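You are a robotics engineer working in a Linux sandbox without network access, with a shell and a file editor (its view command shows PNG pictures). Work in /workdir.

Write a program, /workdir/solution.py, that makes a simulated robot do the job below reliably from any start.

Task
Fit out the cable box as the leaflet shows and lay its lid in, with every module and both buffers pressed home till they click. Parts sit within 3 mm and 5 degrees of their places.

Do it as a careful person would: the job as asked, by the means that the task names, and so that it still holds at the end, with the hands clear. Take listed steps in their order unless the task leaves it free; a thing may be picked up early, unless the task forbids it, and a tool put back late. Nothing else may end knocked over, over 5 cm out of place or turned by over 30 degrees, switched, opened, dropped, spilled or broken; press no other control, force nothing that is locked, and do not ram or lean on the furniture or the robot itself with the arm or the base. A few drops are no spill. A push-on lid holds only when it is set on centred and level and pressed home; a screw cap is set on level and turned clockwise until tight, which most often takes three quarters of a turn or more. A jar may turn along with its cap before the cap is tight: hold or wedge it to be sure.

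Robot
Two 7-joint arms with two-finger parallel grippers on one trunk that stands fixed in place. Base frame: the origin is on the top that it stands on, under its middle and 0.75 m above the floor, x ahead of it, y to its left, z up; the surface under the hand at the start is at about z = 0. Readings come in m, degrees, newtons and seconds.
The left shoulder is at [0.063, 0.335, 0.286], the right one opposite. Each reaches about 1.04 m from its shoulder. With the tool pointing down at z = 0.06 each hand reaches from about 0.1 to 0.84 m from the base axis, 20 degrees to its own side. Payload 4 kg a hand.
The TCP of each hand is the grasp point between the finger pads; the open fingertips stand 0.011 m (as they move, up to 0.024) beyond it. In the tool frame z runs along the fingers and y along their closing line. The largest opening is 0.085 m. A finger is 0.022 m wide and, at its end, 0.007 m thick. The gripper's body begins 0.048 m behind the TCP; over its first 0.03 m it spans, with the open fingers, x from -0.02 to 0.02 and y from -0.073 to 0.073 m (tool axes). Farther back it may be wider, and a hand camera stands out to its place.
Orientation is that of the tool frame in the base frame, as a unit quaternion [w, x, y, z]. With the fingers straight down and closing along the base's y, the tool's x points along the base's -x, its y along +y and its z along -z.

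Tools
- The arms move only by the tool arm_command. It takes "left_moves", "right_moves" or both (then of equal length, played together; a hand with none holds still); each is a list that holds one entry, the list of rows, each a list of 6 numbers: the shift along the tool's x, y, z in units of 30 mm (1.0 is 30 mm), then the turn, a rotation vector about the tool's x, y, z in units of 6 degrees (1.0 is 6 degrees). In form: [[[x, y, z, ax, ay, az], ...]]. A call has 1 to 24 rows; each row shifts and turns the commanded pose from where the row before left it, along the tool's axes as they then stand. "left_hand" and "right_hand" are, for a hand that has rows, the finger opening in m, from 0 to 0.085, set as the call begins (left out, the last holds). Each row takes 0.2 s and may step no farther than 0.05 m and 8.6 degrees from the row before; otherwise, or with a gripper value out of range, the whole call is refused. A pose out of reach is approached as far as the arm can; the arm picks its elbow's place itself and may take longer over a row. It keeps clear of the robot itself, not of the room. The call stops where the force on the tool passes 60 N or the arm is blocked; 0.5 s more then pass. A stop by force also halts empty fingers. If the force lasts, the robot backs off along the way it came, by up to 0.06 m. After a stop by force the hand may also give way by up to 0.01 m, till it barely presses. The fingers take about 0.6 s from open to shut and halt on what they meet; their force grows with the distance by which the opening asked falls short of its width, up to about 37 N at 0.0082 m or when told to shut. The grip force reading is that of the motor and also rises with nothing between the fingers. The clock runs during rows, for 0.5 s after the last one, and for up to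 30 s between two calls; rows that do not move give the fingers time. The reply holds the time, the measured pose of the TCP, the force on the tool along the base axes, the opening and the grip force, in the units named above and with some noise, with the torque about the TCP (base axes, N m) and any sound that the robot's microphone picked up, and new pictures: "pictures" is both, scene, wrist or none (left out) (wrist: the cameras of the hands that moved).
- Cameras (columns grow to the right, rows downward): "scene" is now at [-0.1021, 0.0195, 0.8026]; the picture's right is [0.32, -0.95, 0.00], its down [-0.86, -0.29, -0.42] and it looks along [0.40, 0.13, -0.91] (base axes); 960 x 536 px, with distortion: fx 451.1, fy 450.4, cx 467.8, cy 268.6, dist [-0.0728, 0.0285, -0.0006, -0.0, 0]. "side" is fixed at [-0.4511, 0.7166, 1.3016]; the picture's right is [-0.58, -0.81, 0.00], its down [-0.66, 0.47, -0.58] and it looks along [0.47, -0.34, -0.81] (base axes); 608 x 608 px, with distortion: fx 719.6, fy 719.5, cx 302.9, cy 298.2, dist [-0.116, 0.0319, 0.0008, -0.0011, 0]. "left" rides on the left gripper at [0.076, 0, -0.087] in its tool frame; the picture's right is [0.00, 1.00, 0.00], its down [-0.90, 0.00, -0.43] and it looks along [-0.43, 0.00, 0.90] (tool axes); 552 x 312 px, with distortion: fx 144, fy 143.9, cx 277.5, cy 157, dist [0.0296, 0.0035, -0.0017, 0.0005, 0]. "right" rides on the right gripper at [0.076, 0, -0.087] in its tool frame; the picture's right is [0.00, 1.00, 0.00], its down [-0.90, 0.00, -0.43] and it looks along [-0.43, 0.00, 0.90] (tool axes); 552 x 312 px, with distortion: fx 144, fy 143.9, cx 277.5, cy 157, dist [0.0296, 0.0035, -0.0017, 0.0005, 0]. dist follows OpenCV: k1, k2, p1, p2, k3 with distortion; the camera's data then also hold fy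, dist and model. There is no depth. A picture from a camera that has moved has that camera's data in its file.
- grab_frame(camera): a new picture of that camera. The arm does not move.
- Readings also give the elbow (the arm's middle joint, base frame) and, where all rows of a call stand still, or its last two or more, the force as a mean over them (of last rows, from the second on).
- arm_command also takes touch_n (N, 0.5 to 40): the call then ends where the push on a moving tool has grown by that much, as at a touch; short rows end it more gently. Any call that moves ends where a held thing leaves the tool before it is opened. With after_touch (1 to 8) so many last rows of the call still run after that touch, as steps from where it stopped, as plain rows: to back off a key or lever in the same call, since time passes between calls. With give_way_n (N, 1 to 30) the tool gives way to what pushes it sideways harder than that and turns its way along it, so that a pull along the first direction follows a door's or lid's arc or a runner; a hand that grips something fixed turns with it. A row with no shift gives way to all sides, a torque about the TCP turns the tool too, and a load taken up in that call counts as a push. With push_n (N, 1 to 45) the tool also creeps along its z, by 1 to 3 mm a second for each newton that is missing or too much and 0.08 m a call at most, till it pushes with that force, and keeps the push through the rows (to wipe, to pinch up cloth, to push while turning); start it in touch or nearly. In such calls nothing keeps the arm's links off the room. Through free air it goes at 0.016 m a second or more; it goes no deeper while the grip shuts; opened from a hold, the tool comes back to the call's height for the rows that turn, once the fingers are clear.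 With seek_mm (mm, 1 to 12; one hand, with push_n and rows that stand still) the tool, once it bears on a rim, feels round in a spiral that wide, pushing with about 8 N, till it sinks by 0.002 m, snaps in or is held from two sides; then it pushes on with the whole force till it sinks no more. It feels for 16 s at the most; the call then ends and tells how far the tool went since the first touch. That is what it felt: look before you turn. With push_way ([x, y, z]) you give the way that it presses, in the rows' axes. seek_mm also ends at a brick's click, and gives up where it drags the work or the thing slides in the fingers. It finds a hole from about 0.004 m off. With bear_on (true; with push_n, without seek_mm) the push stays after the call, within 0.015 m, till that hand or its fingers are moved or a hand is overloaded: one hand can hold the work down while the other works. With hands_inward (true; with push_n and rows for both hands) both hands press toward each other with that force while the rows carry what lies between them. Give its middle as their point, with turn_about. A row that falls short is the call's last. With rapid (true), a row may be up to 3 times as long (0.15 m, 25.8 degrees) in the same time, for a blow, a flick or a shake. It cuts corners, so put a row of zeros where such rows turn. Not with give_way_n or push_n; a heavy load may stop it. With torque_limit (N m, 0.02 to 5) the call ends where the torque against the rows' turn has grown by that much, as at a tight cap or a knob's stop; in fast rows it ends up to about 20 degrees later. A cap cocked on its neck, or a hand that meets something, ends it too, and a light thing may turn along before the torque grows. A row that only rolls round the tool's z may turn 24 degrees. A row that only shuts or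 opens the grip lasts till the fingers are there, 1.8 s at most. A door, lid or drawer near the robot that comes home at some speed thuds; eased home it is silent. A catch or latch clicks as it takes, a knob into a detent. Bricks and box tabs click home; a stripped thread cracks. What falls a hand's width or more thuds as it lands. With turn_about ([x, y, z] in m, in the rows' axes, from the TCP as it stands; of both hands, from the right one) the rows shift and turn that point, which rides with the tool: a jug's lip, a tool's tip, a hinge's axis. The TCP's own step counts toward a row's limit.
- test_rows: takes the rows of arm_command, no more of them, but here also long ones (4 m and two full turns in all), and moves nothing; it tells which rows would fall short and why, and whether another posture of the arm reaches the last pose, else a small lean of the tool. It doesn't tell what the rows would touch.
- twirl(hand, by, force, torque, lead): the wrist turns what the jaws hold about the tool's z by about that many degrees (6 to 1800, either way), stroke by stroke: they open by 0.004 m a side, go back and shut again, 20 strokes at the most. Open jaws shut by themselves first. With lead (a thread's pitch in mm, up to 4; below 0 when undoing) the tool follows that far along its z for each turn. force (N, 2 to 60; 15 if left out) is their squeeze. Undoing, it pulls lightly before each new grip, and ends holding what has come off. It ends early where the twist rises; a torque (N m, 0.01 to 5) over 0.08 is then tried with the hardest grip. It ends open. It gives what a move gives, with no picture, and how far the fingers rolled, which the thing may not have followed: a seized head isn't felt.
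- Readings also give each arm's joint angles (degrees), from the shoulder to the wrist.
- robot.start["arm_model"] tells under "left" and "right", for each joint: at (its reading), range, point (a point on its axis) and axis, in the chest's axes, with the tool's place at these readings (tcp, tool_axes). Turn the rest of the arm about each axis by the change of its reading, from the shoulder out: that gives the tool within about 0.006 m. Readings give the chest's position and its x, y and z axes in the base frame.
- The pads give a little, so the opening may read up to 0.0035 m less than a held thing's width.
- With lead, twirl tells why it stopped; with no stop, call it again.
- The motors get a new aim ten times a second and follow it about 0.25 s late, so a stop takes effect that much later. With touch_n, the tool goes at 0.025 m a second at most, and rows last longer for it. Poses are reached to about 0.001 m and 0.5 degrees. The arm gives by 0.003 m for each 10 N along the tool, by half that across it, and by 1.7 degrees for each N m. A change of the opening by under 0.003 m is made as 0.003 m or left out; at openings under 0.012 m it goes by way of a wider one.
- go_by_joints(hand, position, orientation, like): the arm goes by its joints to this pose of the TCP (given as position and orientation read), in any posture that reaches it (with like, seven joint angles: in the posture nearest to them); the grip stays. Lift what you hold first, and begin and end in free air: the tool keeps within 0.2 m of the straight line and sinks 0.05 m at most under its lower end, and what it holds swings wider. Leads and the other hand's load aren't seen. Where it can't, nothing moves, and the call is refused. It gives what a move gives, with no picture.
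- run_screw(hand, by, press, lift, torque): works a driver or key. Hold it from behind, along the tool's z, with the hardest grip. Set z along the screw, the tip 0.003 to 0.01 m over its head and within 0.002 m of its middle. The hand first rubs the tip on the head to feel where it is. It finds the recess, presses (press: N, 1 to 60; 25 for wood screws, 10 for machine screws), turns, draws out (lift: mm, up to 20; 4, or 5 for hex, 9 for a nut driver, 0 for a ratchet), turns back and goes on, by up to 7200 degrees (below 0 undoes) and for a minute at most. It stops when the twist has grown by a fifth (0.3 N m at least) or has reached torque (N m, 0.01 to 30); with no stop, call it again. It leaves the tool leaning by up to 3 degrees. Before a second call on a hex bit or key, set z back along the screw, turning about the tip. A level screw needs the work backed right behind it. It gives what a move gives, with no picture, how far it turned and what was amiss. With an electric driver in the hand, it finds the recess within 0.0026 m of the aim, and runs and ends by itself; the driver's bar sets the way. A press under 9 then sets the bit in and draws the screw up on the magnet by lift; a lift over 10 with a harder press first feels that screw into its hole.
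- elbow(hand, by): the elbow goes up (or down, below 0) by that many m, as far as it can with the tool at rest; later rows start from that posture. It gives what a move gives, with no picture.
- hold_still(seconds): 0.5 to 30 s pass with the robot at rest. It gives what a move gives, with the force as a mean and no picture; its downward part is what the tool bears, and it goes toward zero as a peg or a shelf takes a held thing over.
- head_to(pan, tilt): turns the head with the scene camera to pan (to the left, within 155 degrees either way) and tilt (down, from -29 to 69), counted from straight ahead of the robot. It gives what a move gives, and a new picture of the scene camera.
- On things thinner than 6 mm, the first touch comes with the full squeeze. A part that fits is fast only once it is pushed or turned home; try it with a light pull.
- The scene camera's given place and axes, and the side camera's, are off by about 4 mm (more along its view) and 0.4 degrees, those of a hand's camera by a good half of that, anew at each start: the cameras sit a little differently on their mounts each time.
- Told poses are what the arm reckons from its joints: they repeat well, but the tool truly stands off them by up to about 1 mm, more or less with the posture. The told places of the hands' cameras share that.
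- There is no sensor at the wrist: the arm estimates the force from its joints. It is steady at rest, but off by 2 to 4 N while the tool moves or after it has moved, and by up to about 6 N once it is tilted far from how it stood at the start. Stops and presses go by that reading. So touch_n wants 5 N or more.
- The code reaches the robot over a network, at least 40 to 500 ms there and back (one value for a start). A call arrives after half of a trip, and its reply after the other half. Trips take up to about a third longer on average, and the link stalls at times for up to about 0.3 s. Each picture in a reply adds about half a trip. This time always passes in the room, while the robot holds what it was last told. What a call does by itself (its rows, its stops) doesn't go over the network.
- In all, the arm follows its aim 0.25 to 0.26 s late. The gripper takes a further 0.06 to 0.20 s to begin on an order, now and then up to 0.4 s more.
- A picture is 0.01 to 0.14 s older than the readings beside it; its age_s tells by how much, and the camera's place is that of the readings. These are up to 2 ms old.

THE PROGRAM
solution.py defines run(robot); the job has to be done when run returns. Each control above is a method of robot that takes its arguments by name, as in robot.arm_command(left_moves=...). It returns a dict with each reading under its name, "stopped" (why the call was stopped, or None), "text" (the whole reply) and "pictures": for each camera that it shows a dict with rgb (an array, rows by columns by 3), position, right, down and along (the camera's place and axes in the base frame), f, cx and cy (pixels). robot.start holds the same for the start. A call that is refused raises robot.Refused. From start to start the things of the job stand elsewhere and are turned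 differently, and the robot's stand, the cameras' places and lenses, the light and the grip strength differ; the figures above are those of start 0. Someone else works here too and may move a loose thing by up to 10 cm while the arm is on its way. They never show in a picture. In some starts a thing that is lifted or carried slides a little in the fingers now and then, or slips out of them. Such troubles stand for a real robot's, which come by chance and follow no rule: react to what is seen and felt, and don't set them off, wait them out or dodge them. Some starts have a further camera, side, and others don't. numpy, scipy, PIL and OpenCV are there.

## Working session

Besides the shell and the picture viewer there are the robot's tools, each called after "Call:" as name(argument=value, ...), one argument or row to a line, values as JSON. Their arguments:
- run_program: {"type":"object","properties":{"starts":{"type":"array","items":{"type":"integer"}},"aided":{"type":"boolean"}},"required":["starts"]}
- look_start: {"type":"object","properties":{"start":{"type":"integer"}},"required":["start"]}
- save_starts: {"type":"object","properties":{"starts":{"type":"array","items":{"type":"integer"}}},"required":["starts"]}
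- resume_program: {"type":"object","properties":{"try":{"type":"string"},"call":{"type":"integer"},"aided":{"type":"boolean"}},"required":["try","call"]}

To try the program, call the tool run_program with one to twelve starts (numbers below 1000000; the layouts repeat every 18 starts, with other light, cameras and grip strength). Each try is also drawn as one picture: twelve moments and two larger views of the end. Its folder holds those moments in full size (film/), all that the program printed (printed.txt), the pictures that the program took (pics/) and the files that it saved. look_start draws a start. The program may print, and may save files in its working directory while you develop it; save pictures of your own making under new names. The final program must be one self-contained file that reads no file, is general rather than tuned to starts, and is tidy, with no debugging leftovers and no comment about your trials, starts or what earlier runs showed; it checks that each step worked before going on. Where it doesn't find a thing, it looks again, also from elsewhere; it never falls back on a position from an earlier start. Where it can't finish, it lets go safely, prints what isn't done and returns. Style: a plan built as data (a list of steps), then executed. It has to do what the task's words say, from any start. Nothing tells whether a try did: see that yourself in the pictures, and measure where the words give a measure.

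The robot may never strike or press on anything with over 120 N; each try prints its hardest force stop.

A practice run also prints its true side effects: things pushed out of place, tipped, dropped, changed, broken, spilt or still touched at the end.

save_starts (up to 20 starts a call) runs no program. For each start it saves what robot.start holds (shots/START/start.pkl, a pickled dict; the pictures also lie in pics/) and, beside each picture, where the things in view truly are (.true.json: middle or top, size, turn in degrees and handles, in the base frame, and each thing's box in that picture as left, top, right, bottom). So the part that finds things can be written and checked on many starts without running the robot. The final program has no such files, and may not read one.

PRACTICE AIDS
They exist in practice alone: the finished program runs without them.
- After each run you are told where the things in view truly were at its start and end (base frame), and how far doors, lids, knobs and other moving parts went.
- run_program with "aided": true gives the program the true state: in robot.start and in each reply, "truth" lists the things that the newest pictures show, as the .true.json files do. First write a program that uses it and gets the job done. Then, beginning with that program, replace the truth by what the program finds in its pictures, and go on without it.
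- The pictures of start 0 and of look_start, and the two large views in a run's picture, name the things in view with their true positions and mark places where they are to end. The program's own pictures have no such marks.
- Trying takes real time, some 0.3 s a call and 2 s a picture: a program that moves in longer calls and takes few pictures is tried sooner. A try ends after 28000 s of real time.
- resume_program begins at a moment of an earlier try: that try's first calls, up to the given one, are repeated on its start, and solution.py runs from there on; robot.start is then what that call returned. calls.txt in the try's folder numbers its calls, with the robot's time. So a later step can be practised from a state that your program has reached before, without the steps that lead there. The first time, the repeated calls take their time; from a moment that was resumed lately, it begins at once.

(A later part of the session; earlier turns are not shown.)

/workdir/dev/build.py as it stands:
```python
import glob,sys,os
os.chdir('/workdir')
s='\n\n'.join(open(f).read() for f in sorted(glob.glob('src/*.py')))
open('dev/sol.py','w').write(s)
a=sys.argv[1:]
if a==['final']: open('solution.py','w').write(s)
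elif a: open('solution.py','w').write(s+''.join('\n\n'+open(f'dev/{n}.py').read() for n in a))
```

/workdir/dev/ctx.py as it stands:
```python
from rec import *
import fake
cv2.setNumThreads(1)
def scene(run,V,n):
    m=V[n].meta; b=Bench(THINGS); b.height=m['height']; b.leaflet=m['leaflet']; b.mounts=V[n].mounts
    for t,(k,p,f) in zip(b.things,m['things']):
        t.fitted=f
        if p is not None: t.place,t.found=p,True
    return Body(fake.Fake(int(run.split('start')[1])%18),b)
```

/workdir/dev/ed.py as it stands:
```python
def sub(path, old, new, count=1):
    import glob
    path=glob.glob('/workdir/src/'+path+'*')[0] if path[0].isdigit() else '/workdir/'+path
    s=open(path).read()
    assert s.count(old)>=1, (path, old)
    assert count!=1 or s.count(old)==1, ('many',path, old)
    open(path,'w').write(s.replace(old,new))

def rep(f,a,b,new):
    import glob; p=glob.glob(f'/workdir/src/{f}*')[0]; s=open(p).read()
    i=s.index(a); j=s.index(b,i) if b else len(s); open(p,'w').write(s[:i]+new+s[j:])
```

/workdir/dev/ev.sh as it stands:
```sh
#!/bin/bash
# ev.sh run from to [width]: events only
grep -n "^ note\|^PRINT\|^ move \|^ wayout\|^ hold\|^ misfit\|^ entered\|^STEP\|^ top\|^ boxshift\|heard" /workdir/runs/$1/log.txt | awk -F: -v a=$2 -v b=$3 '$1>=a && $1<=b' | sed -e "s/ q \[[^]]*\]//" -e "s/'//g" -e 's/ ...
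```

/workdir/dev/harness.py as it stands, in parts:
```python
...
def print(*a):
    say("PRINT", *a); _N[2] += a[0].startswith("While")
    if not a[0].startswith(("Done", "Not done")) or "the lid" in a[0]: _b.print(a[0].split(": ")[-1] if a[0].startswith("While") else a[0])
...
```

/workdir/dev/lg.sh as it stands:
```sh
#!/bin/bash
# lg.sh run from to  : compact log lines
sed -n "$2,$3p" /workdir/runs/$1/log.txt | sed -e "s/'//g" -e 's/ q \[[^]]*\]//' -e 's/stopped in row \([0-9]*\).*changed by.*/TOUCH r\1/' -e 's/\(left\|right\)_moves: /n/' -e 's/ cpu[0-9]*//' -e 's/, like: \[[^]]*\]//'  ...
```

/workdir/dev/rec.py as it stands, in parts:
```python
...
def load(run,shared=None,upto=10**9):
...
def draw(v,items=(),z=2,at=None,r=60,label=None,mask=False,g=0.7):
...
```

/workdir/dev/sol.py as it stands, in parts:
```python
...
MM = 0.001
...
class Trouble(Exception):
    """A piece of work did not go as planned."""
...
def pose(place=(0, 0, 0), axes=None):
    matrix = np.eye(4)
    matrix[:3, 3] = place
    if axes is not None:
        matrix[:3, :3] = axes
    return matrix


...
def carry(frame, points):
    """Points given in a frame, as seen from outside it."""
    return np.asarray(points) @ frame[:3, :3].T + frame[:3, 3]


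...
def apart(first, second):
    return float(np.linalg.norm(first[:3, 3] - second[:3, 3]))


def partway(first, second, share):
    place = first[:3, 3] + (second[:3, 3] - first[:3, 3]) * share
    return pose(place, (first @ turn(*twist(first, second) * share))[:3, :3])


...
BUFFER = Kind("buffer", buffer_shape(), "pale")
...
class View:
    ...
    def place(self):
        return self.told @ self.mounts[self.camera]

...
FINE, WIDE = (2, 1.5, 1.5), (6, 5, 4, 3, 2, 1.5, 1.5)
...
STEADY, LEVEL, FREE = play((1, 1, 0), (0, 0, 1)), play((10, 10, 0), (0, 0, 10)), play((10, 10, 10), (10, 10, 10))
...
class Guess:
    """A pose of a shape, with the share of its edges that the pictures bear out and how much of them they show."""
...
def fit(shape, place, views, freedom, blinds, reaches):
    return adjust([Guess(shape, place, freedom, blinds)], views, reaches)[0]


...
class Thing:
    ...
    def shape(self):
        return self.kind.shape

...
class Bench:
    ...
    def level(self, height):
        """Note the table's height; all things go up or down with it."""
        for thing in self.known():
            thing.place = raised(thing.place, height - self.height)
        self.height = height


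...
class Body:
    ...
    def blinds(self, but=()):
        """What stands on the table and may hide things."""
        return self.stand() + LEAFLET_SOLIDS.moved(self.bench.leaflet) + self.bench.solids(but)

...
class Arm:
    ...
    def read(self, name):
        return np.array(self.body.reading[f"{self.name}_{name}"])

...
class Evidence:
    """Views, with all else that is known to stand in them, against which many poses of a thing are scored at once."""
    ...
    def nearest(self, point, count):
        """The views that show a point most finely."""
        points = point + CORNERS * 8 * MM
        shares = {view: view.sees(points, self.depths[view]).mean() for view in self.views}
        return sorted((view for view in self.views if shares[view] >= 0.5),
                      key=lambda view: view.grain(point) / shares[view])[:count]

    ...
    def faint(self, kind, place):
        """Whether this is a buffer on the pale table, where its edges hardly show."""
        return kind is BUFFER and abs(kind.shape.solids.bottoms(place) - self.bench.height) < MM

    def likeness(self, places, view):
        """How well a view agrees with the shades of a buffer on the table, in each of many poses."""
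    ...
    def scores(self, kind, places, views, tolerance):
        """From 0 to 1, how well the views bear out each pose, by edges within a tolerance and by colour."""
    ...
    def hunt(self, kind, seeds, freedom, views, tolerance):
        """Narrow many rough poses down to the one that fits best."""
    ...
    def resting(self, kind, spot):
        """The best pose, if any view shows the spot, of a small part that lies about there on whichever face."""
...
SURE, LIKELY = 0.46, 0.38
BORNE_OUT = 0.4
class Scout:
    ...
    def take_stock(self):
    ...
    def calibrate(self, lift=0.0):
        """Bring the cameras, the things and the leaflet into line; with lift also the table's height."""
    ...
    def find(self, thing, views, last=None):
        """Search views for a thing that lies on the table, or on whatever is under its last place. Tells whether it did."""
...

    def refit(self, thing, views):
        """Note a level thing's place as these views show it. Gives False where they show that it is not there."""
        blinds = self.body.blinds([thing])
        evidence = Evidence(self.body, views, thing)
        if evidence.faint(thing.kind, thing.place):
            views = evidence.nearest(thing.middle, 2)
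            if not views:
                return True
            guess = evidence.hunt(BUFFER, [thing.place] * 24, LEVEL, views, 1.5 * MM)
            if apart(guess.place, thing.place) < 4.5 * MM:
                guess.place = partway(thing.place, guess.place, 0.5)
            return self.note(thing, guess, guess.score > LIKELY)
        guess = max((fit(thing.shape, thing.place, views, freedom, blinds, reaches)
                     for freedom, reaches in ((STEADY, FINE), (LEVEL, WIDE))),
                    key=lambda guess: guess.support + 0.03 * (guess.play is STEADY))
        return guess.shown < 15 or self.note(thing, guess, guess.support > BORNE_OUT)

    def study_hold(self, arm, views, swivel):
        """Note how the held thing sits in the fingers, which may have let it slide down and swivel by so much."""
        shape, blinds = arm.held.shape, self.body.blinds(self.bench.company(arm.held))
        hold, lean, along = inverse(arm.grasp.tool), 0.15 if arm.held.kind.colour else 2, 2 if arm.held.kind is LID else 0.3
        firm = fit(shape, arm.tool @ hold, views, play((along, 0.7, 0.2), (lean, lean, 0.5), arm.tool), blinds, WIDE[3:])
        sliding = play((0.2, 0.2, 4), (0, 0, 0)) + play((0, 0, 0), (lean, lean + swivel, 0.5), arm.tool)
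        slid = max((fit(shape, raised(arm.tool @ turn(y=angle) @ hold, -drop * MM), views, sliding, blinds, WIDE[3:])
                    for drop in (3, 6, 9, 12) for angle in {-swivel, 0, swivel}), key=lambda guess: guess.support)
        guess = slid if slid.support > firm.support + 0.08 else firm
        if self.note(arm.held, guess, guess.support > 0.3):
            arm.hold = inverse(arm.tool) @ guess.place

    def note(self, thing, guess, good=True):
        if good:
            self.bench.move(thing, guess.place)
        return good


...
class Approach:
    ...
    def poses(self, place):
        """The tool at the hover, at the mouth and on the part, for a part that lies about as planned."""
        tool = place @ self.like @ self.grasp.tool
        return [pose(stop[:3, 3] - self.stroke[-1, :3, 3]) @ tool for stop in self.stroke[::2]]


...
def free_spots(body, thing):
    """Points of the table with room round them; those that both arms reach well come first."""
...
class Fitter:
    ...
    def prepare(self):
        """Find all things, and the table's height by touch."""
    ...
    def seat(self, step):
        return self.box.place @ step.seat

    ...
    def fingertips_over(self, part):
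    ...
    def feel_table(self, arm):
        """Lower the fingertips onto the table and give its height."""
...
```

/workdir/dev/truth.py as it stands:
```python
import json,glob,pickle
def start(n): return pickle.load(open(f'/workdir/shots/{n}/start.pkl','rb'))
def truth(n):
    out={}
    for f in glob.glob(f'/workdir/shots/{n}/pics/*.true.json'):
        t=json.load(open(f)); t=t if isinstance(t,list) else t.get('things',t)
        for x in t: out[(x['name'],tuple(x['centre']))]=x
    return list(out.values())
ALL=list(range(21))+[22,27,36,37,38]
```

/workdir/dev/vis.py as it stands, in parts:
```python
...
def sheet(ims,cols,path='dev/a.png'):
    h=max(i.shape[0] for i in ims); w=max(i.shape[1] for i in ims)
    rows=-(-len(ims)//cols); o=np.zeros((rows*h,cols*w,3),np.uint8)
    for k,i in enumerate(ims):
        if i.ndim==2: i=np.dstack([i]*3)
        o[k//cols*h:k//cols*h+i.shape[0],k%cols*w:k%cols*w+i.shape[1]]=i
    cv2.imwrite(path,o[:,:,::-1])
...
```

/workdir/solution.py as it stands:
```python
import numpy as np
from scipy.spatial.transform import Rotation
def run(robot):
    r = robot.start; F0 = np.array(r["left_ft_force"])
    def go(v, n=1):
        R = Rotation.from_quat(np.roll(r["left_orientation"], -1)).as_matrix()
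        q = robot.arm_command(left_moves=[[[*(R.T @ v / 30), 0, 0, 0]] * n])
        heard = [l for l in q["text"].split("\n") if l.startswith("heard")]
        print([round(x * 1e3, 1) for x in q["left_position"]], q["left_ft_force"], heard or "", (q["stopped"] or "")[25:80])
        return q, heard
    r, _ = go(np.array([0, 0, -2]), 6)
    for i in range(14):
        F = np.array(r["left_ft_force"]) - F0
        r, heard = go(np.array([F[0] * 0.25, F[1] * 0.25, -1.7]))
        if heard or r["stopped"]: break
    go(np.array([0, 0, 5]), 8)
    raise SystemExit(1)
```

```bash
cd /workdir/dev && python - <<'E'
import pickle
for name,o in (('0',[(x[0],x[1],x[2],x[3]) for x in pickle.load(open('buf_0.pkl','rb'))]),('t',[(x[0],x[1],x[2],x[6]) for x in pickle.load(open('buf3_t.pkl','rb'))])):
  for k in (.6,1,1.4):
    f=lambda x:x[2]+k*(x[3]-.12)
    print(name,k,'T',' '.join('%d:%.2f'%(x[0],f(x)) for x in sorted((x for x in o if x[1]),key=f)[:12]),'\n    F',' '.join('%d:%.2f'%(x[0],f(x)) for x in sorted((x for x in o if not x[1]),key=f)[::-1][:10]))
E
OMP_NUM_THREADS=1 python - <<'E'
from ctx import *
cases=pickle.load(open('bufset.pkl','rb')); ims=[]
for nm in '0t':
  out={x[0]:x for x in pickle.load(open(f'buf3_{nm}.pkl','rb'))}
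  for i in (39,43,44,19):
    c=cases[i]; p=out[i][4]
    for v in c['ev'].nearest(c['spot'],3):
        im=draw(v,[(BUFFER.shape,p)],5,c['spot'],18,label='%d %s'%(i,nm)); m=(im==(255,0,255)).all(2).astype('u1'); im[cv2.dilate(m,np.ones((2,2)))>0]=(255,0,0); ims.append(im)
vis.sheet(ims,8,'a.png')
E
```

```text
0 0.6 T 62:0.32 43:0.34 40:0.37 35:0.37 39:0.38 44:0.38 19:0.41 125:0.45 94:0.49 66:0.49 32:0.50 12:0.50 
    F 67:0.57 110:0.53 77:0.50 120:0.49 78:0.47 8:0.46 81:0.42 88:0.41 80:0.41 74:0.40
0 1 T 62:0.28 43:0.35 35:0.35 40:0.38 44:0.40 39:0.43 94:0.44 19:0.46 12:0.48 125:0.49 32:0.51 108:0.51 
    F 67:0.55 110:0.49 77:0.47 120:0.45 116:0.42 8:0.42 88:0.40 80:0.40 20:0.39 78:0.38
0 1.4 T 62:0.23 35:0.33 43:0.36 40:0.38 94:0.40 44:0.42 12:0.46 39:0.47 19:0.51 108:0.51 57:0.52 32:0.52 
    F 67:0.53 116:0.46 110:0.45 77:0.43 120:0.42 2:0.41 8:0.39 88:0.38 80:0.38 20:0.38
t 0.6 T 35:0.35 62:0.42 43:0.44 39:0.46 40:0.46 44:0.46 66:0.54 125:0.54 108:0.56 19:0.57 100:0.58 7:0.58 
    F 78:0.56 20:0.55 8:0.55 86:0.53 67:0.53 110:0.52 84:0.51 77:0.50 120:0.49 88:0.47
t 1 T 35:0.41 43:0.45 40:0.46 44:0.48 62:0.48 39:0.50 66:0.55 108:0.56 125:0.57 12:0.59 100:0.60 19:0.61 
    F 8:0.55 20:0.52 78:0.52 86:0.50 67:0.49 110:0.47 88:0.46 77:0.45 120:0.45 84:0.44
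t 1.4 T 43:0.46 40:0.46 35:0.47 44:0.50 62:0.55 39:0.55 108:0.55 66:0.56 12:0.59 125:0.61 100:0.62 21:0.64 
    F 8:0.55 20:0.50 78:0.48 86:0.48 67:0.45 88:0.44 110:0.43 120:0.41 80:0.41 77:0.41
```

View /workdir/dev/a.png

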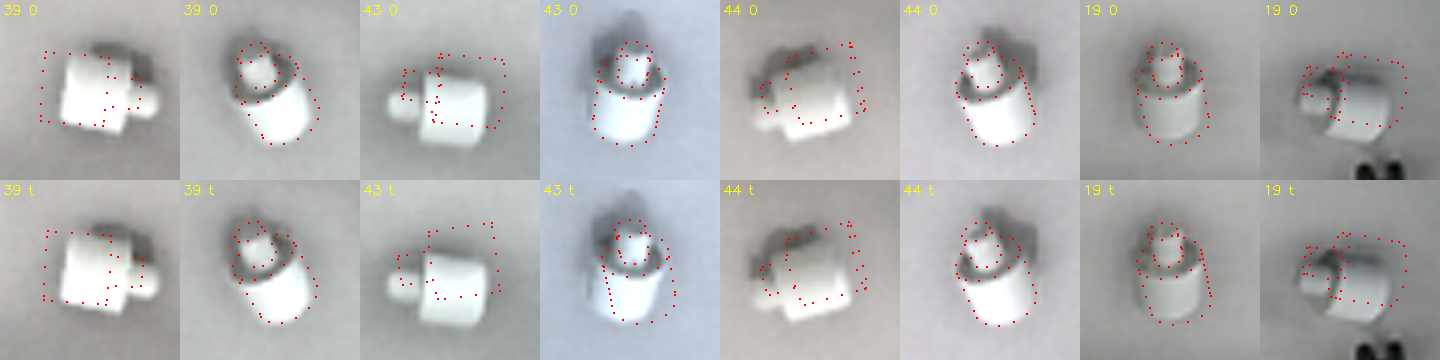

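```bash
cd /workdir/dev && python - <<'E'
from ctx import *
cases=pickle.load(open('bufset.pkl','rb'))
for i in (39,40,43,44,19,66,32,103): 
    c=cases[i]; print(i,c['run'],c['line'],[(v.number,v.camera) for v in c['ev'].views],'h %.1f'%(c['ev'].bench.height*1e3))
E
for r in 034_start73 024_start53; do grep -n "^ cal\|^STEP click the switch" ../runs/$r/log.txt | cut -c1-170; done; grep -n "note buffer" ../runs/034_start73/log.txt | head -30 | cut -c1-120
```

```text
39 034_start73 92 [(20, 'left'), (21, 'left')] h -10.6
40 034_start73 99 [(22, 'left'), (23, 'left')] h -10.6
43 034_start73 126 [(28, 'left'), (29, 'left')] h -10.6
44 034_start73 133 [(30, 'left'), (31, 'left')] h -10.6
19 024_start53 87 [(20, 'right'), (21, 'right')] h -11.3
66 036_start82 106 [(20, 'left'), (21, 'left')] h -11.6
32 025_start57 99 [(20, 'right'), (21, 'right')] h -10.4
103 037_start89 714 [(94, 'left'), (95, 'left')] h -5.3
60: cal h -10.6 {'right': [0.53, 0.09, 0.46, 0.32, 0.42, 0.07], 'left': [-3.18, 0.43, 1.46, 0.03, -0.1, 0.11]}
62: cal h -10.5 {'right': [0.91, -0.45, 0.2, 0.21, 0.36, 0.01], 'left': [-2.59, 0.16, 1.61, 0.03, -0.17, 0.01]}
64: cal h -10.6 {'right': [1.18, -0.41, 0.25, 0.21, 0.33, 0.0], 'left': [-2.51, 0.36, 1.58, 0.04, -0.16, 0.05]}
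162: cal h -3.7 {'right': [1.17, 2.54, -5.76, 0.2, 0.33, -0.02], 'left': [-2.22, 3.26, -3.86, 0.07, -0.26, 0.0]}
164:STEP click the switch into bay 1 call 103
59: cal h -12.5 {'right': [-0.34, -0.33, -0.48, -0.15, 0.08, -0.37], 'left': [-0.24, -0.19, -0.34, 0.17, 0.03, 0.14]}
61: cal h -11.6 {'right': [-0.46, -0.41, -1.29, -0.22, 0.09, -0.38], 'left': [-0.42, -0.09, -1.22, 0.1, 0.06, 0.11]}
63: cal h -11.3 {'right': [-0.44, -0.27, -1.52, -0.21, 0.09, -0.38], 'left': [-0.43, 0.14, -1.5, 0.12, 0.07, 0.12]}
128: cal h -5.3 {'right': [-0.47, 2.29, -6.85, -0.2, 0.09, -0.37], 'left': [-0.26, 2.57, -6.28, 0.13, 0.01, 0.09]}
130:STEP click the switch into bay 1 call 81
67: note buffer holder (279.9 45.8 -10.6 | yaw 84.6 tilt 0.0) sup 0.96 shown 188 score 0.78 ok
92: note buffer (267.2 123.7 -4.2 | yaw -215.1 tilt 90.0) sup 0.31 shown 0 score 0.31 REJECTED
99: note buffer (228.4 175.8 -4.2 | yaw -138.0 tilt 90.0) sup 0.37 shown 0 score 0.37 REJECTED
108: note buffer (303.6 -105.1 -4.2 | yaw -251.7 tilt 90.0) sup 0.31 shown 0 score 0.31 REJECTED
118: note buffer (-40.4 417.9 -4.2 | yaw -23.9 tilt 90.0) sup 0.32 shown 0 score 0.32 REJECTED
126: note buffer (265.7 122.2 -4.2 | yaw -217.1 tilt 90.0) sup 0.32 shown 0 score 0.32 REJECTED
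133: note buffer (227.9 176.5 -4.2 | yaw -133.6 tilt 90.0) sup 0.35 shown 0 score 0.35 REJECTED
142: note buffer (303.7 -105.1 -4.2 | yaw -251.6 tilt 90.0) sup 0.32 shown 0 score 0.32 REJECTED
152: note buffer (-32.7 417.6 -4.2 | yaw -23.4 tilt 90.0) sup 0.32 shown 0 score 0.31 REJECTED
1026: note buffer (229.7 177.6 2.7 | yaw -132.8 tilt 90.0) sup 0.63 shown 0 score 0.63 ok
1033: note buffer (230.3 178.1 2.7 | yaw -134.2 tilt 90.0) sup 0.68 shown 0 score 0.68 ok
1043: note buffer (229.4 178.2 2.7 | yaw -129.9 tilt 90.0) sup 0.73 shown 0 score 0.73 ok
1066: note buffer (384.6 -91.6 2.2 | yaw -91.2 tilt 90.0) sup 0.74 shown 0 score 0.74 ok
1076: note buffer (383.9 -92.1 2.2 | yaw -90.2 tilt 90.0) sup 0.78 shown 0 score 0.78 ok
1093: note buffer (228.0 -105.0 103.6 | yaw -34.7 tilt 0.4) sup 0.82 shown 12 score 0.00 ok
1099: note buffer (204.4 -90.4 50.9 | yaw -34.8 tilt 0.4) sup 0.65 shown 12 score 0.00 ok
1168: note buffer (268.8 120.7 2.7 | yaw -217.8 tilt 90.0) sup 0.63 shown 0 score 0.63 ok
1175: note buffer (268.3 121.1 2.7 | yaw -222.7 tilt 90.0) sup 0.70 shown 0 score 0.70 ok
1185: note buffer (268.1 120.3 2.7 | yaw -221.7 tilt 90.0) sup 0.85 shown 0 score 0.85 ok
1208: note buffer (391.4 -109.0 2.7 | yaw 89.1 tilt 90.0) sup 0.80 shown 0 score 0.80 ok
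1220: note buffer (391.2 -107.1 2.7 | yaw -269.8 tilt 90.0) sup 0.80 shown 0 score 0.79 ok
1240: note buffer (385.7 -106.0 2.7 | yaw -47.1 tilt 90.0) sup 0.24 shown 0 score 0.24 REJECTED
1277: note buffer (99.0 409.4 2.7 | yaw 5.4 tilt 90.0) sup 0.25 shown 0 score 0.25 REJECTED
1285: note buffer (268.4 91.5 2.7 | yaw 40.5 tilt 90.0) sup 0.21 shown 0 score 0.21 REJECTED
1292: note buffer (453.8 -292.4 2.7 | yaw 50.1 tilt 90.0) sup 0.80 shown 0 score 0.80 ok
1299: note buffer (453.7 -292.9 2.7 | yaw 48.3 tilt 90.0) sup 0.72 shown 0 score 0.71 ok
1322: note buffer (475.6 -218.4 2.7 | yaw -125.1 tilt 90.0) sup 0.35 shown 0 score 0.35 REJECTED
1360: note buffer (421.0 -254.9 2.7 | yaw 37.1 tilt 90.0) sup 0.70 shown 0 score 0.70 ok
1367: note buffer (421.3 -255.0 2.7 | yaw 36.8 tilt 90.0) sup 0.77 shown 0 score 0.77 ok
1374: note buffer (421.2 -254.2 2.7 | yaw 36.0 tilt 90.0) sup 0.77 shown 0 score 0.77 ok
```

```bash
cd /workdir/dev && for r in ../runs/03[467]_*; do grep "^ cal" $r/log.txt | awk '{h[NR]=$3} END {if (NR>3) printf "%.1f ", h[NR]-h[NR-1]}'; done; echo; grep -n "PRINT While" ../runs/037_start97/log.txt ../runs/037_start87/log.txt | cut -c1-200
python - <<'E'
from ed import sub, rep
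sub('62','''        """From 0 to 1, how well the views bear out each pose, by edges within a tolerance and by colour."""
        if self.faint(kind, places[0]):
            return np.maximum(np.mean([self.likeness(places, view) for view in views], 0), 0) ** 1.5
''','''        """From 0 to 1, how well the views bear out each of many poses."""
        if self.faint(kind, places[0]):
            return np.maximum(np.mean([self.likeness(places, view) for view in views], 0), 0) ** 1.5
        return self.outlined(kind, places, views, tolerance)

    def outlined(self, kind, places, views, tolerance):
        """How well the views show a part's edges, within a tolerance, and its colour in each of many poses."""
''')
sub('62','''            guess.score = np.sqrt(max(self.scores(kind, guess.place[None], views, MM)[0], 0) * guess.support)
''','''            outline = self.outlined(kind, guess.place[None], views, MM)[0]
            guess.score = guess.support + 0.8 * outline - 0.1 if faint else np.sqrt(max(outline, 0) * guess.support)
''')
sub('62','''        guess = (Guess(shape, places[0], freedom, self.blinds, scores.max()) if self.faint(kind, places[0])
''','''        faint = self.faint(kind, places[0])
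        guess = (Guess(shape, places[0], freedom, self.blinds, scores.max()) if faint
''')
sub('64','''    def take_stock(self):
        body, bench = self.body, self.bench
''','''    def take_stock(self):
        """Survey the table and find all but the buffers, which show well only once its height has been felt."""
        body, bench = self.body, self.bench
''')
sub('64','''            else:
                self.find(thing, self.views)
            if not thing.kind.colour:
                self.calibrate(3 * MM)
''','''            elif thing.kind is not BUFFER:
                self.find(thing, self.views)
            if not thing.kind.colour:
                self.calibrate(3 * MM)

    def complete_stock(self, height):
        """Note the table's height, and search the survey for whatever is still missing."""
        self.bench.level(height)
        self.calibrate()
        for thing in self.bench.things:
            if not thing.found:
                self.find(thing, self.views)
''')
rep('75','    def prepare','    def seat(','''    def prepare(self):
        self.scout.take_stock()
        self.scout.complete_stock(self.table_height())

    def table_height(self):
        """Feel the table's height at a free spot."""
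        for spot in free_spots(self.body, Thing(BUFFER))[:5]:
            with suppress(Trouble), self.fingertips_over(Thing(BUFFER, pose(spot))) as arm:
                return self.feel_table(arm)
        raise Trouble("the table's height could not be felt")

''')
E
python build.py; cat > t_buf4.py <<'E'
from ctx import *
cases=pickle.load(open('bufset.pkl','rb')); old=pickle.load(open('buf_0.pkl','rb')); out=[]
for i,c in enumerate(cases):
    ev=c['ev']; keep=dict(ev.tints)
    for v in ev.views: ev.tints[v]=ev.tints[v].astype('f')
    g=ev.resting(BUFFER,c['spot'])[0]; ev.fields={}; ev.tints=keep
    for v in ev.views: v.__dict__.pop('ridges',None)
    out.append((i,old[i][1],g.score,abs(g.place[2,2])>.9,c['line']<165))
f=lambda x:'%d:%.2f%s%s'%(x[0],x[2],'U'*int(x[3]),'*'*int(x[4]))
print('T',' '.join(f(x) for x in sorted((x for x in out if x[1]),key=lambda x:x[2])[:20])); print('F',' '.join(f(x) for x in sorted((x for x in out if not x[1]),key=lambda x:-x[2])[:12]))
print('upright',' '.join(f(x) for x in out if x[1] and (x[3] or cases[x[0]]['up'])))
E
OMP_NUM_THREADS=1 python t_buf4.py
```

```text
6.2 6.9 0.5 1.9 1.3 1.0 3.7 2.0 1.8 0.5 2.2 0.1 -1.4 0.9 1.3 1.2 2.4 -1.4 1.8 4.2 1.1 0.6 1.5 2.0 2.8 0.8 
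../runs/037_start97/log.txt:678:PRINT While trying to click a buffer into the left hole: the fingers did not come down on the table.
../runs/037_start87/log.txt:528:PRINT While trying to slide a grommet into the right notch: the grommet does not go in.
T 43:0.34* 40:0.37* 35:0.38U 44:0.39* 39:0.40* 19:0.43* 62:0.45U 94:0.46 125:0.47U 12:0.49 66:0.50* 32:0.50* 108:0.51* 57:0.52 124:0.52U 100:0.53 103:0.54 21:0.54* 49:0.55* 50:0.58
F 67:0.51* 110:0.50* 77:0.48 120:0.46* 8:0.43* 78:0.42 82:0.41 81:0.40 80:0.40 88:0.39 74:0.38 84:0.36
upright 18:0.83U* 33:0.70U* 34:0.72U 35:0.38U 36:0.72U 37:0.69U 60:0.77U* 61:0.86U 62:0.45U 63:0.84U 64:0.69U 124:0.52U 125:0.47U
```

```bash
cd /workdir/dev && rm bufset.pkl; ./lg.sh 037_start97 664 679 140; ./ev.sh 037_start87 470 560 120
```

```text
note buffer (79.7 17.1 4.2 -8.8 90.0) sup 0.78 shown 0 score 0.78 ok
move buffer right via (286.6 49.5 4.2 -45.0 90.0) take 3.6 (89.2 20.1 26.0 -98.8 30.0) op38 give 2.1 (288.0 38.1 25.3 -135.0 0.0) op38 22.0s
c417 t957 arm {n1, right_hand: 0.038} (128.8 -6.3 145.5 -209.6 19.9) F [-1.4, -0.7, 0.4] w37.3
c418 t960 go_ {hand: right} (247.7 -23.5 125.8 -186.9 0.1) F [-1.5, -0.5, 0.4] w37.3
c419 t963 go_ {hand: right} (94.3 50.4 84.7 -98.7 30.1) F [0.5, -0.5, 0.8] w37.3
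c421 t964 arm {n1, pictures: wrist} (94.3 50.4 84.6 -98.8 30.1) F [0.5, -0.6, 0.8] w37.3 v90
note buffer (79.8 16.0 4.2 -3.9 90.0) sup 0.76 shown 0 score 0.76 ok
c422 t965 arm {n1} (93.2 49.2 83.8 -94.1 30.1) F [1.1, -0.3, 0.7] w37.3
c423 t968 arm {n12, touch_n: 6} (88.8 19.1 31.3 -93.6 30.2) F [1.1, 1.5, 2.2] w37.3
c424 t972 arm {n14, touch_n: 6} (88.9 19.2 28.0 -93.6 30.1) F [0.6, 0.1, 1.3] w37.3
c425 t972 arm {n1} (88.8 18.8 31.8 -93.6 30.1) F [0.2, 1.2, -0.6] w37.3
c426 t974 arm {n6} (94.0 49.5 84.1 -98.9 29.3) F [0.1, -0.1, -1.3] w37.5
PRINT While trying to click a buffer into the left hole: the fingers did not come down on the table.
c427 t977 go_ {hand: right} (88.3 10.6 453.3 -90.0 0.1) F [-0.1, -0.4, 0.1] w37.5

480: entered False [ 0.2 -0.4 42.1]
483: note grommet (411.3 -310.4 66.4 -43.3 2.6) sup 0.47 n33 ok
484: hold [-0.6  0.   0.8] [0.  2.6 0.1]
485: note box (295.8 -200.3 -3.5 -43.3 0.0) sup 0.83 n307 ok
489: note grommet (411.5 -309.7 60.5 -43.2 2.8) sup 0.29 n30 REJECTED
490: hold [-0.6  0.   0.8] [0.  2.6 0.1]
491: note box (295.4 -200.5 -3.5 -43.3 0.0) sup 0.85 n301 ok
503: entered False [ 0.2 -0.3 41.9]
506: note grommet (411.3 -309.6 66.4 -43.3 2.6) sup 0.37 n30 ok
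507: hold [-0.   0.4 -0. ] [0.  0.  0.1]
508: note box (295.4 -200.6 -3.5 -43.2 0.0) sup 0.85 n324 ok
512: note grommet (411.1 -308.4 60.5 -43.2 0.2) sup 0.21 n30 REJECTED
513: hold [-0.   0.4 -0. ] [0.  0.  0.1]
514: note box (295.9 -200.1 -3.5 -43.3 0.0) sup 0.83 n337 ok
526: entered False [-0.4 -0.3 41.5]
528:PRINT  the grommet does not go in.
545: note grommet (-122.5 -108.4 -3.5 -269.8 0.0) sup 0.83 n84 score 0.60 ok
546: move grommet right SEAT take 0.4 (-127.0 -108.4 35.0 0.2 15.0) op32 give 0.4 (414.3 -305.5 63.0 -133.3 15.0) op24 0
557: note grommet (-122.3 -107.5 -3.5 89.9 0.0) sup 0.95 n40 ok
```

```bash
cd /workdir/dev && ./lg.sh 037_start87 432 482 150; ./lg.sh 037_start87 527 546 130;  ./ev.sh 037_start87 546 600 120
```

```text
move grommet left SEAT take 2.8 (-105.1 8.9 23.6 -63.8 45.0) op32 give 3.1 (426.3 -292.5 51.6 -133.2 45.0) op19 2.4s
c260 t645 arm {n1, left_hand: 0.032} (-46.2 -123.8 62.7 0.1 19.9) F [0.0, 1.8, 0.8] w32.4
c261 t650 go_ {hand: left} (74.6 -39.2 349.4 -20.0 0.2) F [-1.0, 1.0, 0.2] w32.4
c262 t653 go_ {hand: left} (67.2 122.6 226.4 -20.0 0.2) F [-2.1, -0.1, 2.4] w32.4
c263 t657 go_ {hand: left} (-159.4 262.7 128.9 -94.9 0.3) F [0.1, 2.3, 1.4] w32.4
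c264 t664 go_ {hand: left} (-123.8 47.2 71.8 -64.0 45.0) F [-1.1, 3.6, 1.2] w32.4
c266 t665 arm {n1, pictures: wrist} (-123.8 47.2 71.9 -64.0 45.0) F [-1.0, 3.4, 1.4] w32.4 v62
note grommet (-93.0 -17.0 -3.5 -154.2 0.0) sup 0.91 shown 26 score 0.00 ok
c267 t666 arm {n1} (-122.3 44.0 71.6 -63.9 45.1) F [-2.0, 3.5, 1.8] w32.4
c268 t669 arm {n12, touch_n: 6} (-103.8 4.8 29.2 -64.2 45.2) F [-0.9, 2.3, 2.8] w32.4
c269 t672 arm {n14, touch_n: 6} (-104.2 5.1 20.9 -64.3 45.2) F [-2.0, 2.9, 3.3] w32.4  TOUCH r9
c270 t674 arm {n9, touch_n: 6} (-104.1 5.3 20.9 -64.3 45.2) F [-1.9, 3.0, 2.8] w32.4  TOUCH r3
c271 t675 arm {n1} (-103.9 5.4 23.4 -64.3 44.7) F [-1.4, 2.4, 0.7] w32.4
c272 t676 arm {n1, left_hand: 0.0} (-103.7 5.6 24.2 -64.3 44.8) F [-1.6, 2.3, 2.9] w11.9
c273 t678 arm {n2, touch_n: 12} (-104.4 5.3 29.0 -64.4 44.7) F [-1.3, 1.7, 0.4] w11.9
c274 t679 arm {n3, touch_n: 12} (-107.8 13.6 38.3 -64.4 45.4) F [-1.3, 0.8, 0.9] w11.9
c275 t681 arm {n5} (-123.4 47.1 72.4 -63.8 44.8) F [-0.8, 1.6, 1.5] w11.5
c276 t684 go_ {hand: left} (-149.4 74.6 58.2 -67.3 42.3) F [-1.6, 3.1, 2.3] w11.5
c go_by_joints {hand: left} REFUSED the robot refused go_by_joints: it found no way there; nothing moved
c277 t688 go_ {hand: left} (-17.9 124.8 96.1 32.3 28.7) F [-1.1, 0.0, 1.9] w11.9
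c278 t692 go_ {hand: left} (-45.8 126.4 129.6 -221.9 0.2) F [-0.1, 1.6, 1.2] w11.9
c279 t695 go_ {hand: left} (105.7 104.3 129.0 -183.1 0.4) F [-2.4, 1.4, 0.6] w11.5
c280 t700 go_ {hand: left} (454.8 -261.8 129.8 -133.3 44.8) F [-1.1, 3.7, 2.1] w11.9
c282 t702 arm {n1, pictures: wrist} (454.8 -261.8 130.2 -133.3 44.8) F [-1.0, 3.7, 2.1] w11.9 v63
note grommet (438.2 -280.4 102.7 -43.3 0.4) sup 0.40 shown 30 score 0.00 ok
hold [-0.   0.5 -0. ] [0.  0.  0.1]
note box (296.9 -200.6 -3.5 -43.3 0.0) sup 0.85 shown 332 score 0.00 ok
c283 t705 arm {n12, touch_n: 6} (429.0 -290.9 87.6 -133.2 45.3) F [-0.4, 3.9, 1.8] w11.9
c284 t706 arm {n1, pictures: wrist} (429.2 -290.8 87.6 -133.2 45.3) F [-0.4, 3.8, 1.8] w11.9 v64
note grommet (412.3 -309.5 60.3 -43.3 0.3) sup 0.26 shown 30 score 0.00 REJECTED
hold [-0.   0.5 -0. ] [0.  0.  0.1]
note box (296.4 -201.3 -3.5 -43.3 0.0) sup 0.86 shown 333 score 0.00 ok
c285 t708 arm {n1, touch_n: 6} (428.6 -291.9 88.8 -133.2 44.7) F [-0.8, 3.6, 1.4] w11.9
c286 t709 arm {n4, touch_n: 6} (428.7 -291.6 83.0 -133.2 45.3) F [-0.3, 3.6, 1.9] w11.9
c287 t712 arm {n24, touch_n: 6} (429.6 -290.3 77.4 -133.2 45.3) F [-1.3, 3.6, 3.5] w11.9  TOUCH r8
c288 t714 arm {n22, touch_n: 6} (429.6 -290.3 77.4 -133.2 45.3) F [-1.2, 3.9, 3.1] w11.9  TOUCH r4
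c289 t731 arm {n2, push_n: 10, seek_mm: 4, push_way: [0.711, 0.002, 0.703]} (430.3 -286.8 76.9 -132.1 47.0) F [0.0, 3.9, 10.8] w11.5   []
c290 t733 arm {n21, touch_n: 6} (430.3 -286.9 77.0 -132.1 46.8) F [0.4, 0.9, 2.8] w11.5  TOUCH r4
c291 t735 arm {n21, touch_n: 6} (430.1 -286.7 77.0 -131.8 46.9) F [0.6, 0.9, 2.8] w11.5  TOUCH r6
c292 t752 arm {n2, push_n: 10, seek_mm: 4, push_way: [0.731, -0.013, 0.683]} (432.8 -286.7 76.8 -133.8 47.7) F [-8.2, 16.0, 14.3] w11.5   []
c293 t754 arm {n21, touch_n: 6} (432.8 -286.4 76.8 -133.9 47.7) F [-2.0, 3.9, 2.7] w11.5  TOUCH r5
c294 t756 arm {n21, touch_n: 6} (432.8 -286.4 76.8 -133.8 47.7) F [-1.9, 3.4, 2.5] w11.5  TOUCH r5
c295 t757 arm {n2} (428.4 -291.9 94.0 -133.1 44.9) F [0.4, 3.6, 1.8] w11.5
entered False [ 0.2 -0.4 42.1]
c296 t758 arm {n1, pictures: wrist} (428.6 -291.9 94.0 -133.2 45.0) F [0.1, 3.6, 1.8] w11.5 v65


c324 t827 arm {n5} (456.0 -261.4 130.5 -133.4 44.6) F [0.0, 2.8, 1.3] w11.5
PRINT While trying to slide a grommet into the right notch: the grommet does not go in.
c325 t832 go_ {hand: left} (-55.5 -108.6 72.7 -180.2 44.9) F [0.5, 3.6, 1.7] w11.9
c327 t836 arm {n13, touch_n: 6} (-97.4 -108.0 29.9 -179.7 45.2) F [1.6, 2.6, 0.9] w11.9
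c328 t837 arm {n4, touch_n: 6} (-98.2 -107.7 24.0 -180.2 45.0) F [1.5, 3.9, 2.1] w11.9
c329 t838 arm {n1, left_hand: 0.032} (-98.1 -107.7 24.3 -180.2 44.9) F [1.5, 3.9, 2.3] w32.4
c330 t840 arm {n1} (-98.2 -107.1 29.8 -180.1 44.9) F [-0.2, 3.3, 1.5] w32.4
c331 t842 arm {n6} (-55.0 -108.3 73.5 -180.0 44.9) F [-0.1, 3.4, 0.5] w32.4
c332 t845 go_ {hand: left} (-109.4 -116.1 110.8 -210.0 20.1) F [1.5, 2.7, 0.1] w32.4
c333 t846 arm {n1, pictures: wrist} (-109.3 -116.0 110.5 -210.0 20.1) F [1.6, 2.8, 0.1] w32.4 v69
c334 t853 go_ {hand: left} (248.6 23.7 126.0 -93.9 0.3) F [-0.1, 0.6, 1.8] w32.4
c335 t856 go_ {hand: left} (25.8 103.0 129.5 -133.9 0.1) F [-0.4, 0.7, 1.1] w32.4
c336 t859 go_ {hand: left} (-112.7 178.1 129.3 -173.7 0.3) F [0.7, 1.2, 1.2] w32.4
c337 t862 go_ {hand: left} (-195.2 -66.3 66.6 -210.0 45.0) F [-0.3, 3.7, 0.9] w32.4
c338 t863 arm {n1, pictures: wrist} (-195.0 -66.3 67.1 -210.0 45.0) F [-0.3, 3.8, 0.6] w32.4 v70
note grommet (-122.5 -108.4 -3.5 -269.8 0.0) sup 0.83 shown 84 score 0.60 ok
move grommet right SEAT take 0.4 (-127.0 -108.4 35.0 0.2 15.0) op32 give 0.4 (414.3 -305.5 63.0 -133.3 15.0) op24 0.5s

546: move grommet right SEAT take 0.4 (-127.0 -108.4 35.0 0.2 15.0) op32 give 0.4 (414.3 -305.5 63.0 -133.3 15.0) op24 0
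557: note grommet (-122.3 -107.5 -3.5 89.9 0.0) sup 0.95 n40 ok
571: note grommet (411.6 -308.7 120.4 -43.5 0.3) sup 0.77 n56 ok
572: hold [0.  0.3 0. ] [-0.   0.   0.2]
573: note box (292.6 -202.8 -3.5 -42.9 0.0) sup 0.79 n430 ok
577: note grommet (408.1 -310.7 60.5 -43.1 0.2) sup 0.74 n56 ok
578: hold [0.  0.3 0. ] [-0.   0.   0.2]
579: note box (292.5 -202.8 -3.5 -42.9 0.0) sup 0.71 n389 ok
585: entered True [ 0.4 -0.3  0.1]
589: misfit grommet aside 0.5 high 0.1 askew 0.2
592: note box (292.3 -202.7 -3.5 -42.9 0.0) sup 0.85 n441 ok
599: note box (292.4 -202.3 -3.5 -42.8 0.0) sup 0.84 n435 ok
600: note grommet (409.1 -310.0 24.5 -42.6 0.0) sup 0.68 n120 score 0.56 ok
```

```bash
cd /workdir/dev && OMP_NUM_THREADS=1 python - <<'E'
from ctx import *
V=load('037_start87',upto=67); ims=[]
for n in (62,63,64,65):
    v=V[n]; T=v.meta['tools']['left']; ps=[p for k,p,f in v.meta['things'] if k=='grommet' and not f]
    ims.append(draw(v,[(GROMMET.shape,ps[0])],4,carry(ps[0],GROMMET.shape.middle),45,g=0.5))
vis.sheet(ims,4,'a.png')
E
```

```text
(no output)
```

View /workdir/dev/a.png

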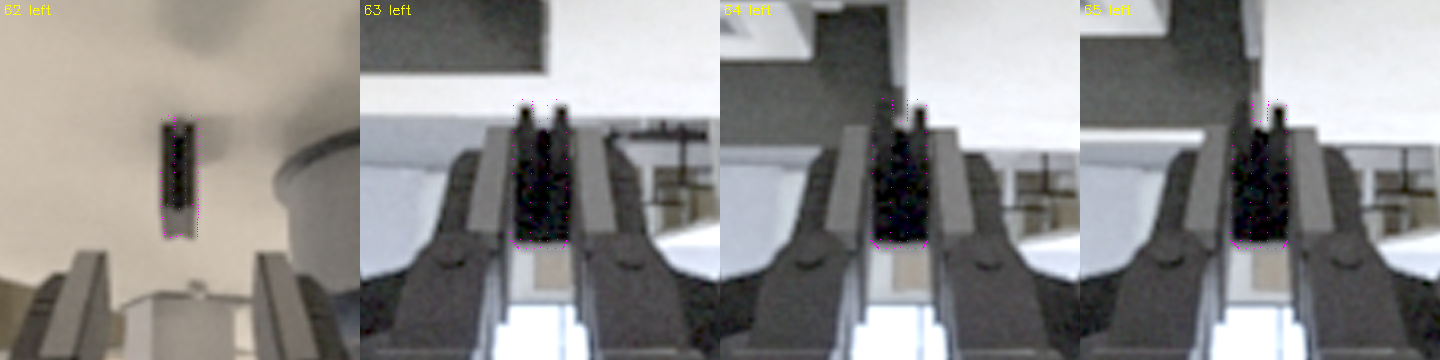

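```bash
cd /workdir/dev && grep -n "note grommet" ../runs/037_start87/log.txt | head -12 | cut -c1-110; python - <<'E'
import truth
t=truth.truth(15)
for x in (t if isinstance(t,list) else t.items()):
    if 'grommet' in str(x)[:60]: print(str(x)[:200])
E
sed -n 1,133p ../src/35_fit.py
```

```text
72: note grommet (-95.9 -13.8 -4.7 | yaw -153.8 tilt 0.0) sup 0.85 shown 79 score 0.56 ok
73: note grommet (64.8 -121.9 -4.7 | yaw -237.6 tilt 0.0) sup 0.90 shown 62 score 0.60 ok
369: note grommet (65.2 -121.7 -3.5 | yaw -238.1 tilt 0.0) sup 0.80 shown 115 score 0.62 ok
376: note grommet (65.6 -121.0 -3.5 | yaw -237.8 tilt 0.0) sup 0.91 shown 32 score 0.00 ok
388: note grommet (176.4 -94.2 120.7 | yaw -43.3 tilt 0.3) sup 0.69 shown 41 score 0.00 ok
394: note grommet (178.3 -94.5 61.3 | yaw -43.1 tilt 0.4) sup 0.63 shown 41 score 0.00 ok
416: note grommet (177.5 -94.9 24.5 | yaw -43.1 tilt 0.0) sup 0.76 shown 114 score 0.61 ok
431: note grommet (-94.0 -13.7 -3.5 | yaw -153.8 tilt 0.0) sup 0.80 shown 134 score 0.62 ok
441: note grommet (-93.0 -17.0 -3.5 | yaw -154.2 tilt 0.0) sup 0.91 shown 26 score 0.00 ok
460: note grommet (438.2 -280.4 102.7 | yaw -43.3 tilt 0.4) sup 0.40 shown 30 score 0.00 ok
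466: note grommet (412.3 -309.5 60.3 | yaw -43.3 tilt 0.3) sup 0.26 shown 30 score 0.00 REJECTED
483: note grommet (411.3 -310.4 66.4 | yaw -43.3 tilt 2.6) sup 0.47 shown 33 score 0.00 ok
{'name': 'cord grommet', 'centre': [-0.096, -0.014, 0.011], 'size': [0.012, 0.038, 0.03], 'yaw': 27.0, 'tilt': 0, 'foot_top_z': [-0.004, 0.026]}
{'name': 'cord grommet', 'centre': [0.065, -0.122, 0.011], 'size': [0.012, 0.038, 0.03], 'yaw': 123.0, 'tilt': 0, 'foot_top_z': [-0.004, 0.026]}
# ---------------------------------------------------------------- fitting shapes to the edges in pictures

CAMERA_PLAY = np.array([3 * MM] * 3 + [np.radians(0.4)] * 3)
# How many pixels off an edge is looked for, round by round.
FINE, WIDE = (2, 1.5, 1.5), (6, 5, 4, 3, 2, 1.5, 1.5)


def play(shifts, turns, frame=pose()):
    """How far a pose may give along and about the axes of a frame, in millimetres and degrees."""
    return np.kron(np.eye(2), frame[:3, :3]) * np.concatenate([np.multiply(shifts, MM), np.radians(turns)])


STEADY, LEVEL, FREE = play((1, 1, 0), (0, 0, 1)), play((10, 10, 0), (0, 0, 10)), play((10, 10, 10), (10, 10, 10))


def nudged(place, pivot, change):
    return pose(pivot + change[:3]) @ turn(*np.degrees(change[3:])) @ pose(-pivot) @ place


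class Sighting:
    """The edges of a part that one view should show."""

    def __init__(self, shape, place, view, blinds):
        points = carry(place, shape.edges[:, 0])
        shown = view.frames(points)
        shown[shown] = shape.showing(within(place, view.eye), shape.edges[shown])
        shown[shown] = ~(blinds.hide(view.eye, points[shown], 2 * MM) | view.robot.hide(view.eye, points[shown]))
        self.view, self.edges = view, shape.edges[shown]

    def measure(self, place, reach):
        """For each edge sample: its point, the pixels by which a metre's shift moves it across, the pixels by
        which the picture's edge lies off it, its weight, and how clear that edge is."""
        points = carry(place, self.edges[:, 0])
        pixels = self.view.pixels(points)
        slopes = (self.view.pixels(points[:, None] + np.eye(3) * MM) - pixels[:, None]) / MM
        stretch = np.einsum("ni,nij->nj", self.edges[:, 1] @ place[:3, :3].T, slopes) * EDGE_STEP
        along = unit(stretch)
        across = along[:, ::-1] * (-1, 1)
        misses, clear = self.nearest_edges(pixels, along, across, reach)
        weights = np.minimum(np.linalg.norm(stretch, axis=1) / 3, 1)
        pairs = KDTree(pixels).query_pairs(4, output_type="ndarray").T
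        spacing = np.abs(((pixels[pairs[0]] - pixels[pairs[1]]) * across[pairs[0]]).sum(1))
        parallel = np.abs((along[pairs[0]] * along[pairs[1]]).sum(1)) > 0.95
        weights[pairs[:, parallel & (spacing > 0.6) & (spacing < 3)]] *= 0.25
        return points, np.einsum("nij,nj->ni", slopes, across), misses, weights, clear

    def nearest_edges(self, pixels, along, across, reach):
        steps = np.arange(-reach - 1.25, reach + 1.3, 0.5)
        strips = (pixels[:, None, None] + across[:, None, None] * steps[:, None, None]
                  + along[:, None, None] * np.array([-1.2, 0, 1.2])[:, None])
        profiles = sample(self.view.rgb, strips).mean(2)
        rises = np.linalg.norm(profiles[:, 3:] - profiles[:, :-3], axis=2)
        before, rise, after, offsets = rises[:, :-2], rises[:, 1:-1], rises[:, 2:], steps[1:-4] + 0.75
        peaks = rise * ((rise > before) & (rise >= after))
        best = np.arange(len(pixels)), (peaks * np.exp(-(offsets / reach) ** 2)).argmax(1)
        bend = np.minimum(before - 2 * rise + after, -1e-6)
        return offsets[best[1]] + ((before - after) / bend)[best] / 4, np.clip(peaks[best] / self.view.noise - 1, 0, 1)


@dataclass(eq=False)
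class Guess:
    """A pose of a shape, with the share of its edges that the pictures bear out and how much of them they show."""
    shape: Shape
    place: np.ndarray
    play: np.ndarray
    blinds: Solids
    support: float = 0.0
    shown: float = 0.0
    score: float = 0.0

    @property
    def middle(self):
        return carry(self.place, self.shape.middle)


def adjust(guesses, views, reaches, mounts=None, lift=0.0):
    """Move the guesses onto the edges in the views; with mounts the cameras give too, with lift the table does."""
    cameras = sorted({view.camera for view in views}) if mounts is not None else []
    sightings = [(index, guess, Sighting(guess.shape, guess.place, view, guess.blinds))
                 for index, guess in enumerate(guesses) for view in views]
    sightings = [entry for entry in sightings if len(entry[2].edges) > 3]
    total = np.zeros((len(guesses) + len(cameras) + 1, 6))
    for reach in reaches if sightings else ():
        levers, offsets, trusts, tallies = [], [], [], np.zeros((len(guesses), 2))
        for index, guess, sighting in sightings:
            points, pulls, misses, weights, clear = sighting.measure(guess.place, reach)
            lever, view = np.zeros((len(points), *total.shape)), sighting.view
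            arms = points - carry(guess.place, guess.shape.middle)
            lever[:, index] = np.hstack([pulls, np.cross(arms, pulls)]) @ guess.play
            lever[:, -1, 0] = pulls[:, 2] * lift
            if cameras:
                pulls = pulls @ view.place[:3, :3]
                lever[:, len(guesses) + cameras.index(view.camera)] = -CAMERA_PLAY * np.hstack(
                    [pulls, np.cross(within(view.place, points), pulls)])
            levers.append(lever.reshape(len(points), -1))
            offsets.append(misses)
            trusts.append(weights * clear)
            tallies[index] += (weights * clear * np.exp(-(misses / 1.1) ** 4)).sum(), weights.sum()
        step = robust_step(np.vstack(levers), np.concatenate(offsets), np.concatenate(trusts), total.ravel(), reach / 3)
        step = step.reshape(total.shape)
        total += step
        for guess, change, (borne, shown) in zip(guesses, step, tallies):
            moved = nudged(guess.place, carry(guess.place, guess.shape.middle), guess.play @ change)
            guess.place, guess.support, guess.shown = raised(moved, step[-1, 0] * lift), borne / (shown + 1), shown
        for camera, change in zip(cameras, step[len(guesses):]):
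            mounts[camera] = mounts[camera] @ nudged(pose(), np.zeros(3), change * CAMERA_PLAY)
    return guesses


def aimed(view, guesses):
    """The turn of a camera by which the edges of the guesses fall best on those in its picture."""
    edges = [(guess.place, Sighting(guess.shape, guess.place, view, guess.blinds).edges) for guess in guesses]
    pixels, ahead = (view.pixels(np.vstack([carry(place, edge[:, 0] + edge[:, 1] * far) for place, edge in edges]))
                     for far in (0, MM))
    if len(pixels) < 100:
        return pose()
    offsets, along = np.array(list(itertools.product(range(-20, 21), repeat=2))), as_complex(ahead - pixels)
    matches = as_complex(sample(view.ridges, pixels + offsets[:, None])) * along.conj() / (along + 1e-6)
    right, down = np.degrees(offsets[matches.real.sum(1).argmax()] / view.focal)
    return turn(x=down, y=-right)


def robust_step(levers, offsets, trusts, so_far, scale):
    """The least-squares step that explains the offsets, heeding far-off ones little and keeping the total small."""
    step = np.zeros(len(so_far))
    for width in scale * np.array([3, 2, 1, 1]):
        weighted = levers.T * (trusts / (1 + ((offsets - levers @ step) / width) ** 2))
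        step = np.linalg.solve(weighted @ levers + np.eye(len(step)), weighted @ offsets - so_far)
    return step


def fit(shape, place, views, freedom, blinds, reaches):
    return adjust([Guess(shape, place, freedom, blinds)], views, reaches)[0]
```

```bash
cd /workdir/dev && python - <<'E'
from ed import sub, rep
rep('64','    def refit','    def study_hold','''    def refit(self, thing, views):
        """Note a level thing's place as these views show it. Gives False where they show that it is not there.
        For a small part that has not been moved they count only as much as the views before them."""
        evidence = Evidence(self.body, views, thing)
        if evidence.faint(thing.kind, thing.place):
            views = evidence.nearest(thing.middle, 2)
            if not views:
                return True
            guess = evidence.hunt(BUFFER, [thing.place] * 24, LEVEL, views, 1.5 * MM)
        else:
            guess = max((fit(thing.shape, thing.place, views, freedom, self.body.blinds([thing]), reaches)
                         for freedom, reaches in ((STEADY, FINE), (LEVEL, WIDE))),
                        key=lambda guess: guess.support + 0.03 * (guess.play is STEADY))
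            if guess.shown < 15:
                return True
        if thing.kind.colour and apart(guess.place, thing.place) < 4.5 * MM:
            guess.place = partway(thing.place, guess.place, 0.5)
        return self.note(thing, guess, guess.score > LIKELY or guess.support > BORNE_OUT)

''')
E
python build.py && python build.py harness && python -m pyflakes sol.py; cd .. && python -c "import ast;ast.parse(open('solution.py').read())"
```

```text
python3.13: No module named pyflakes
```

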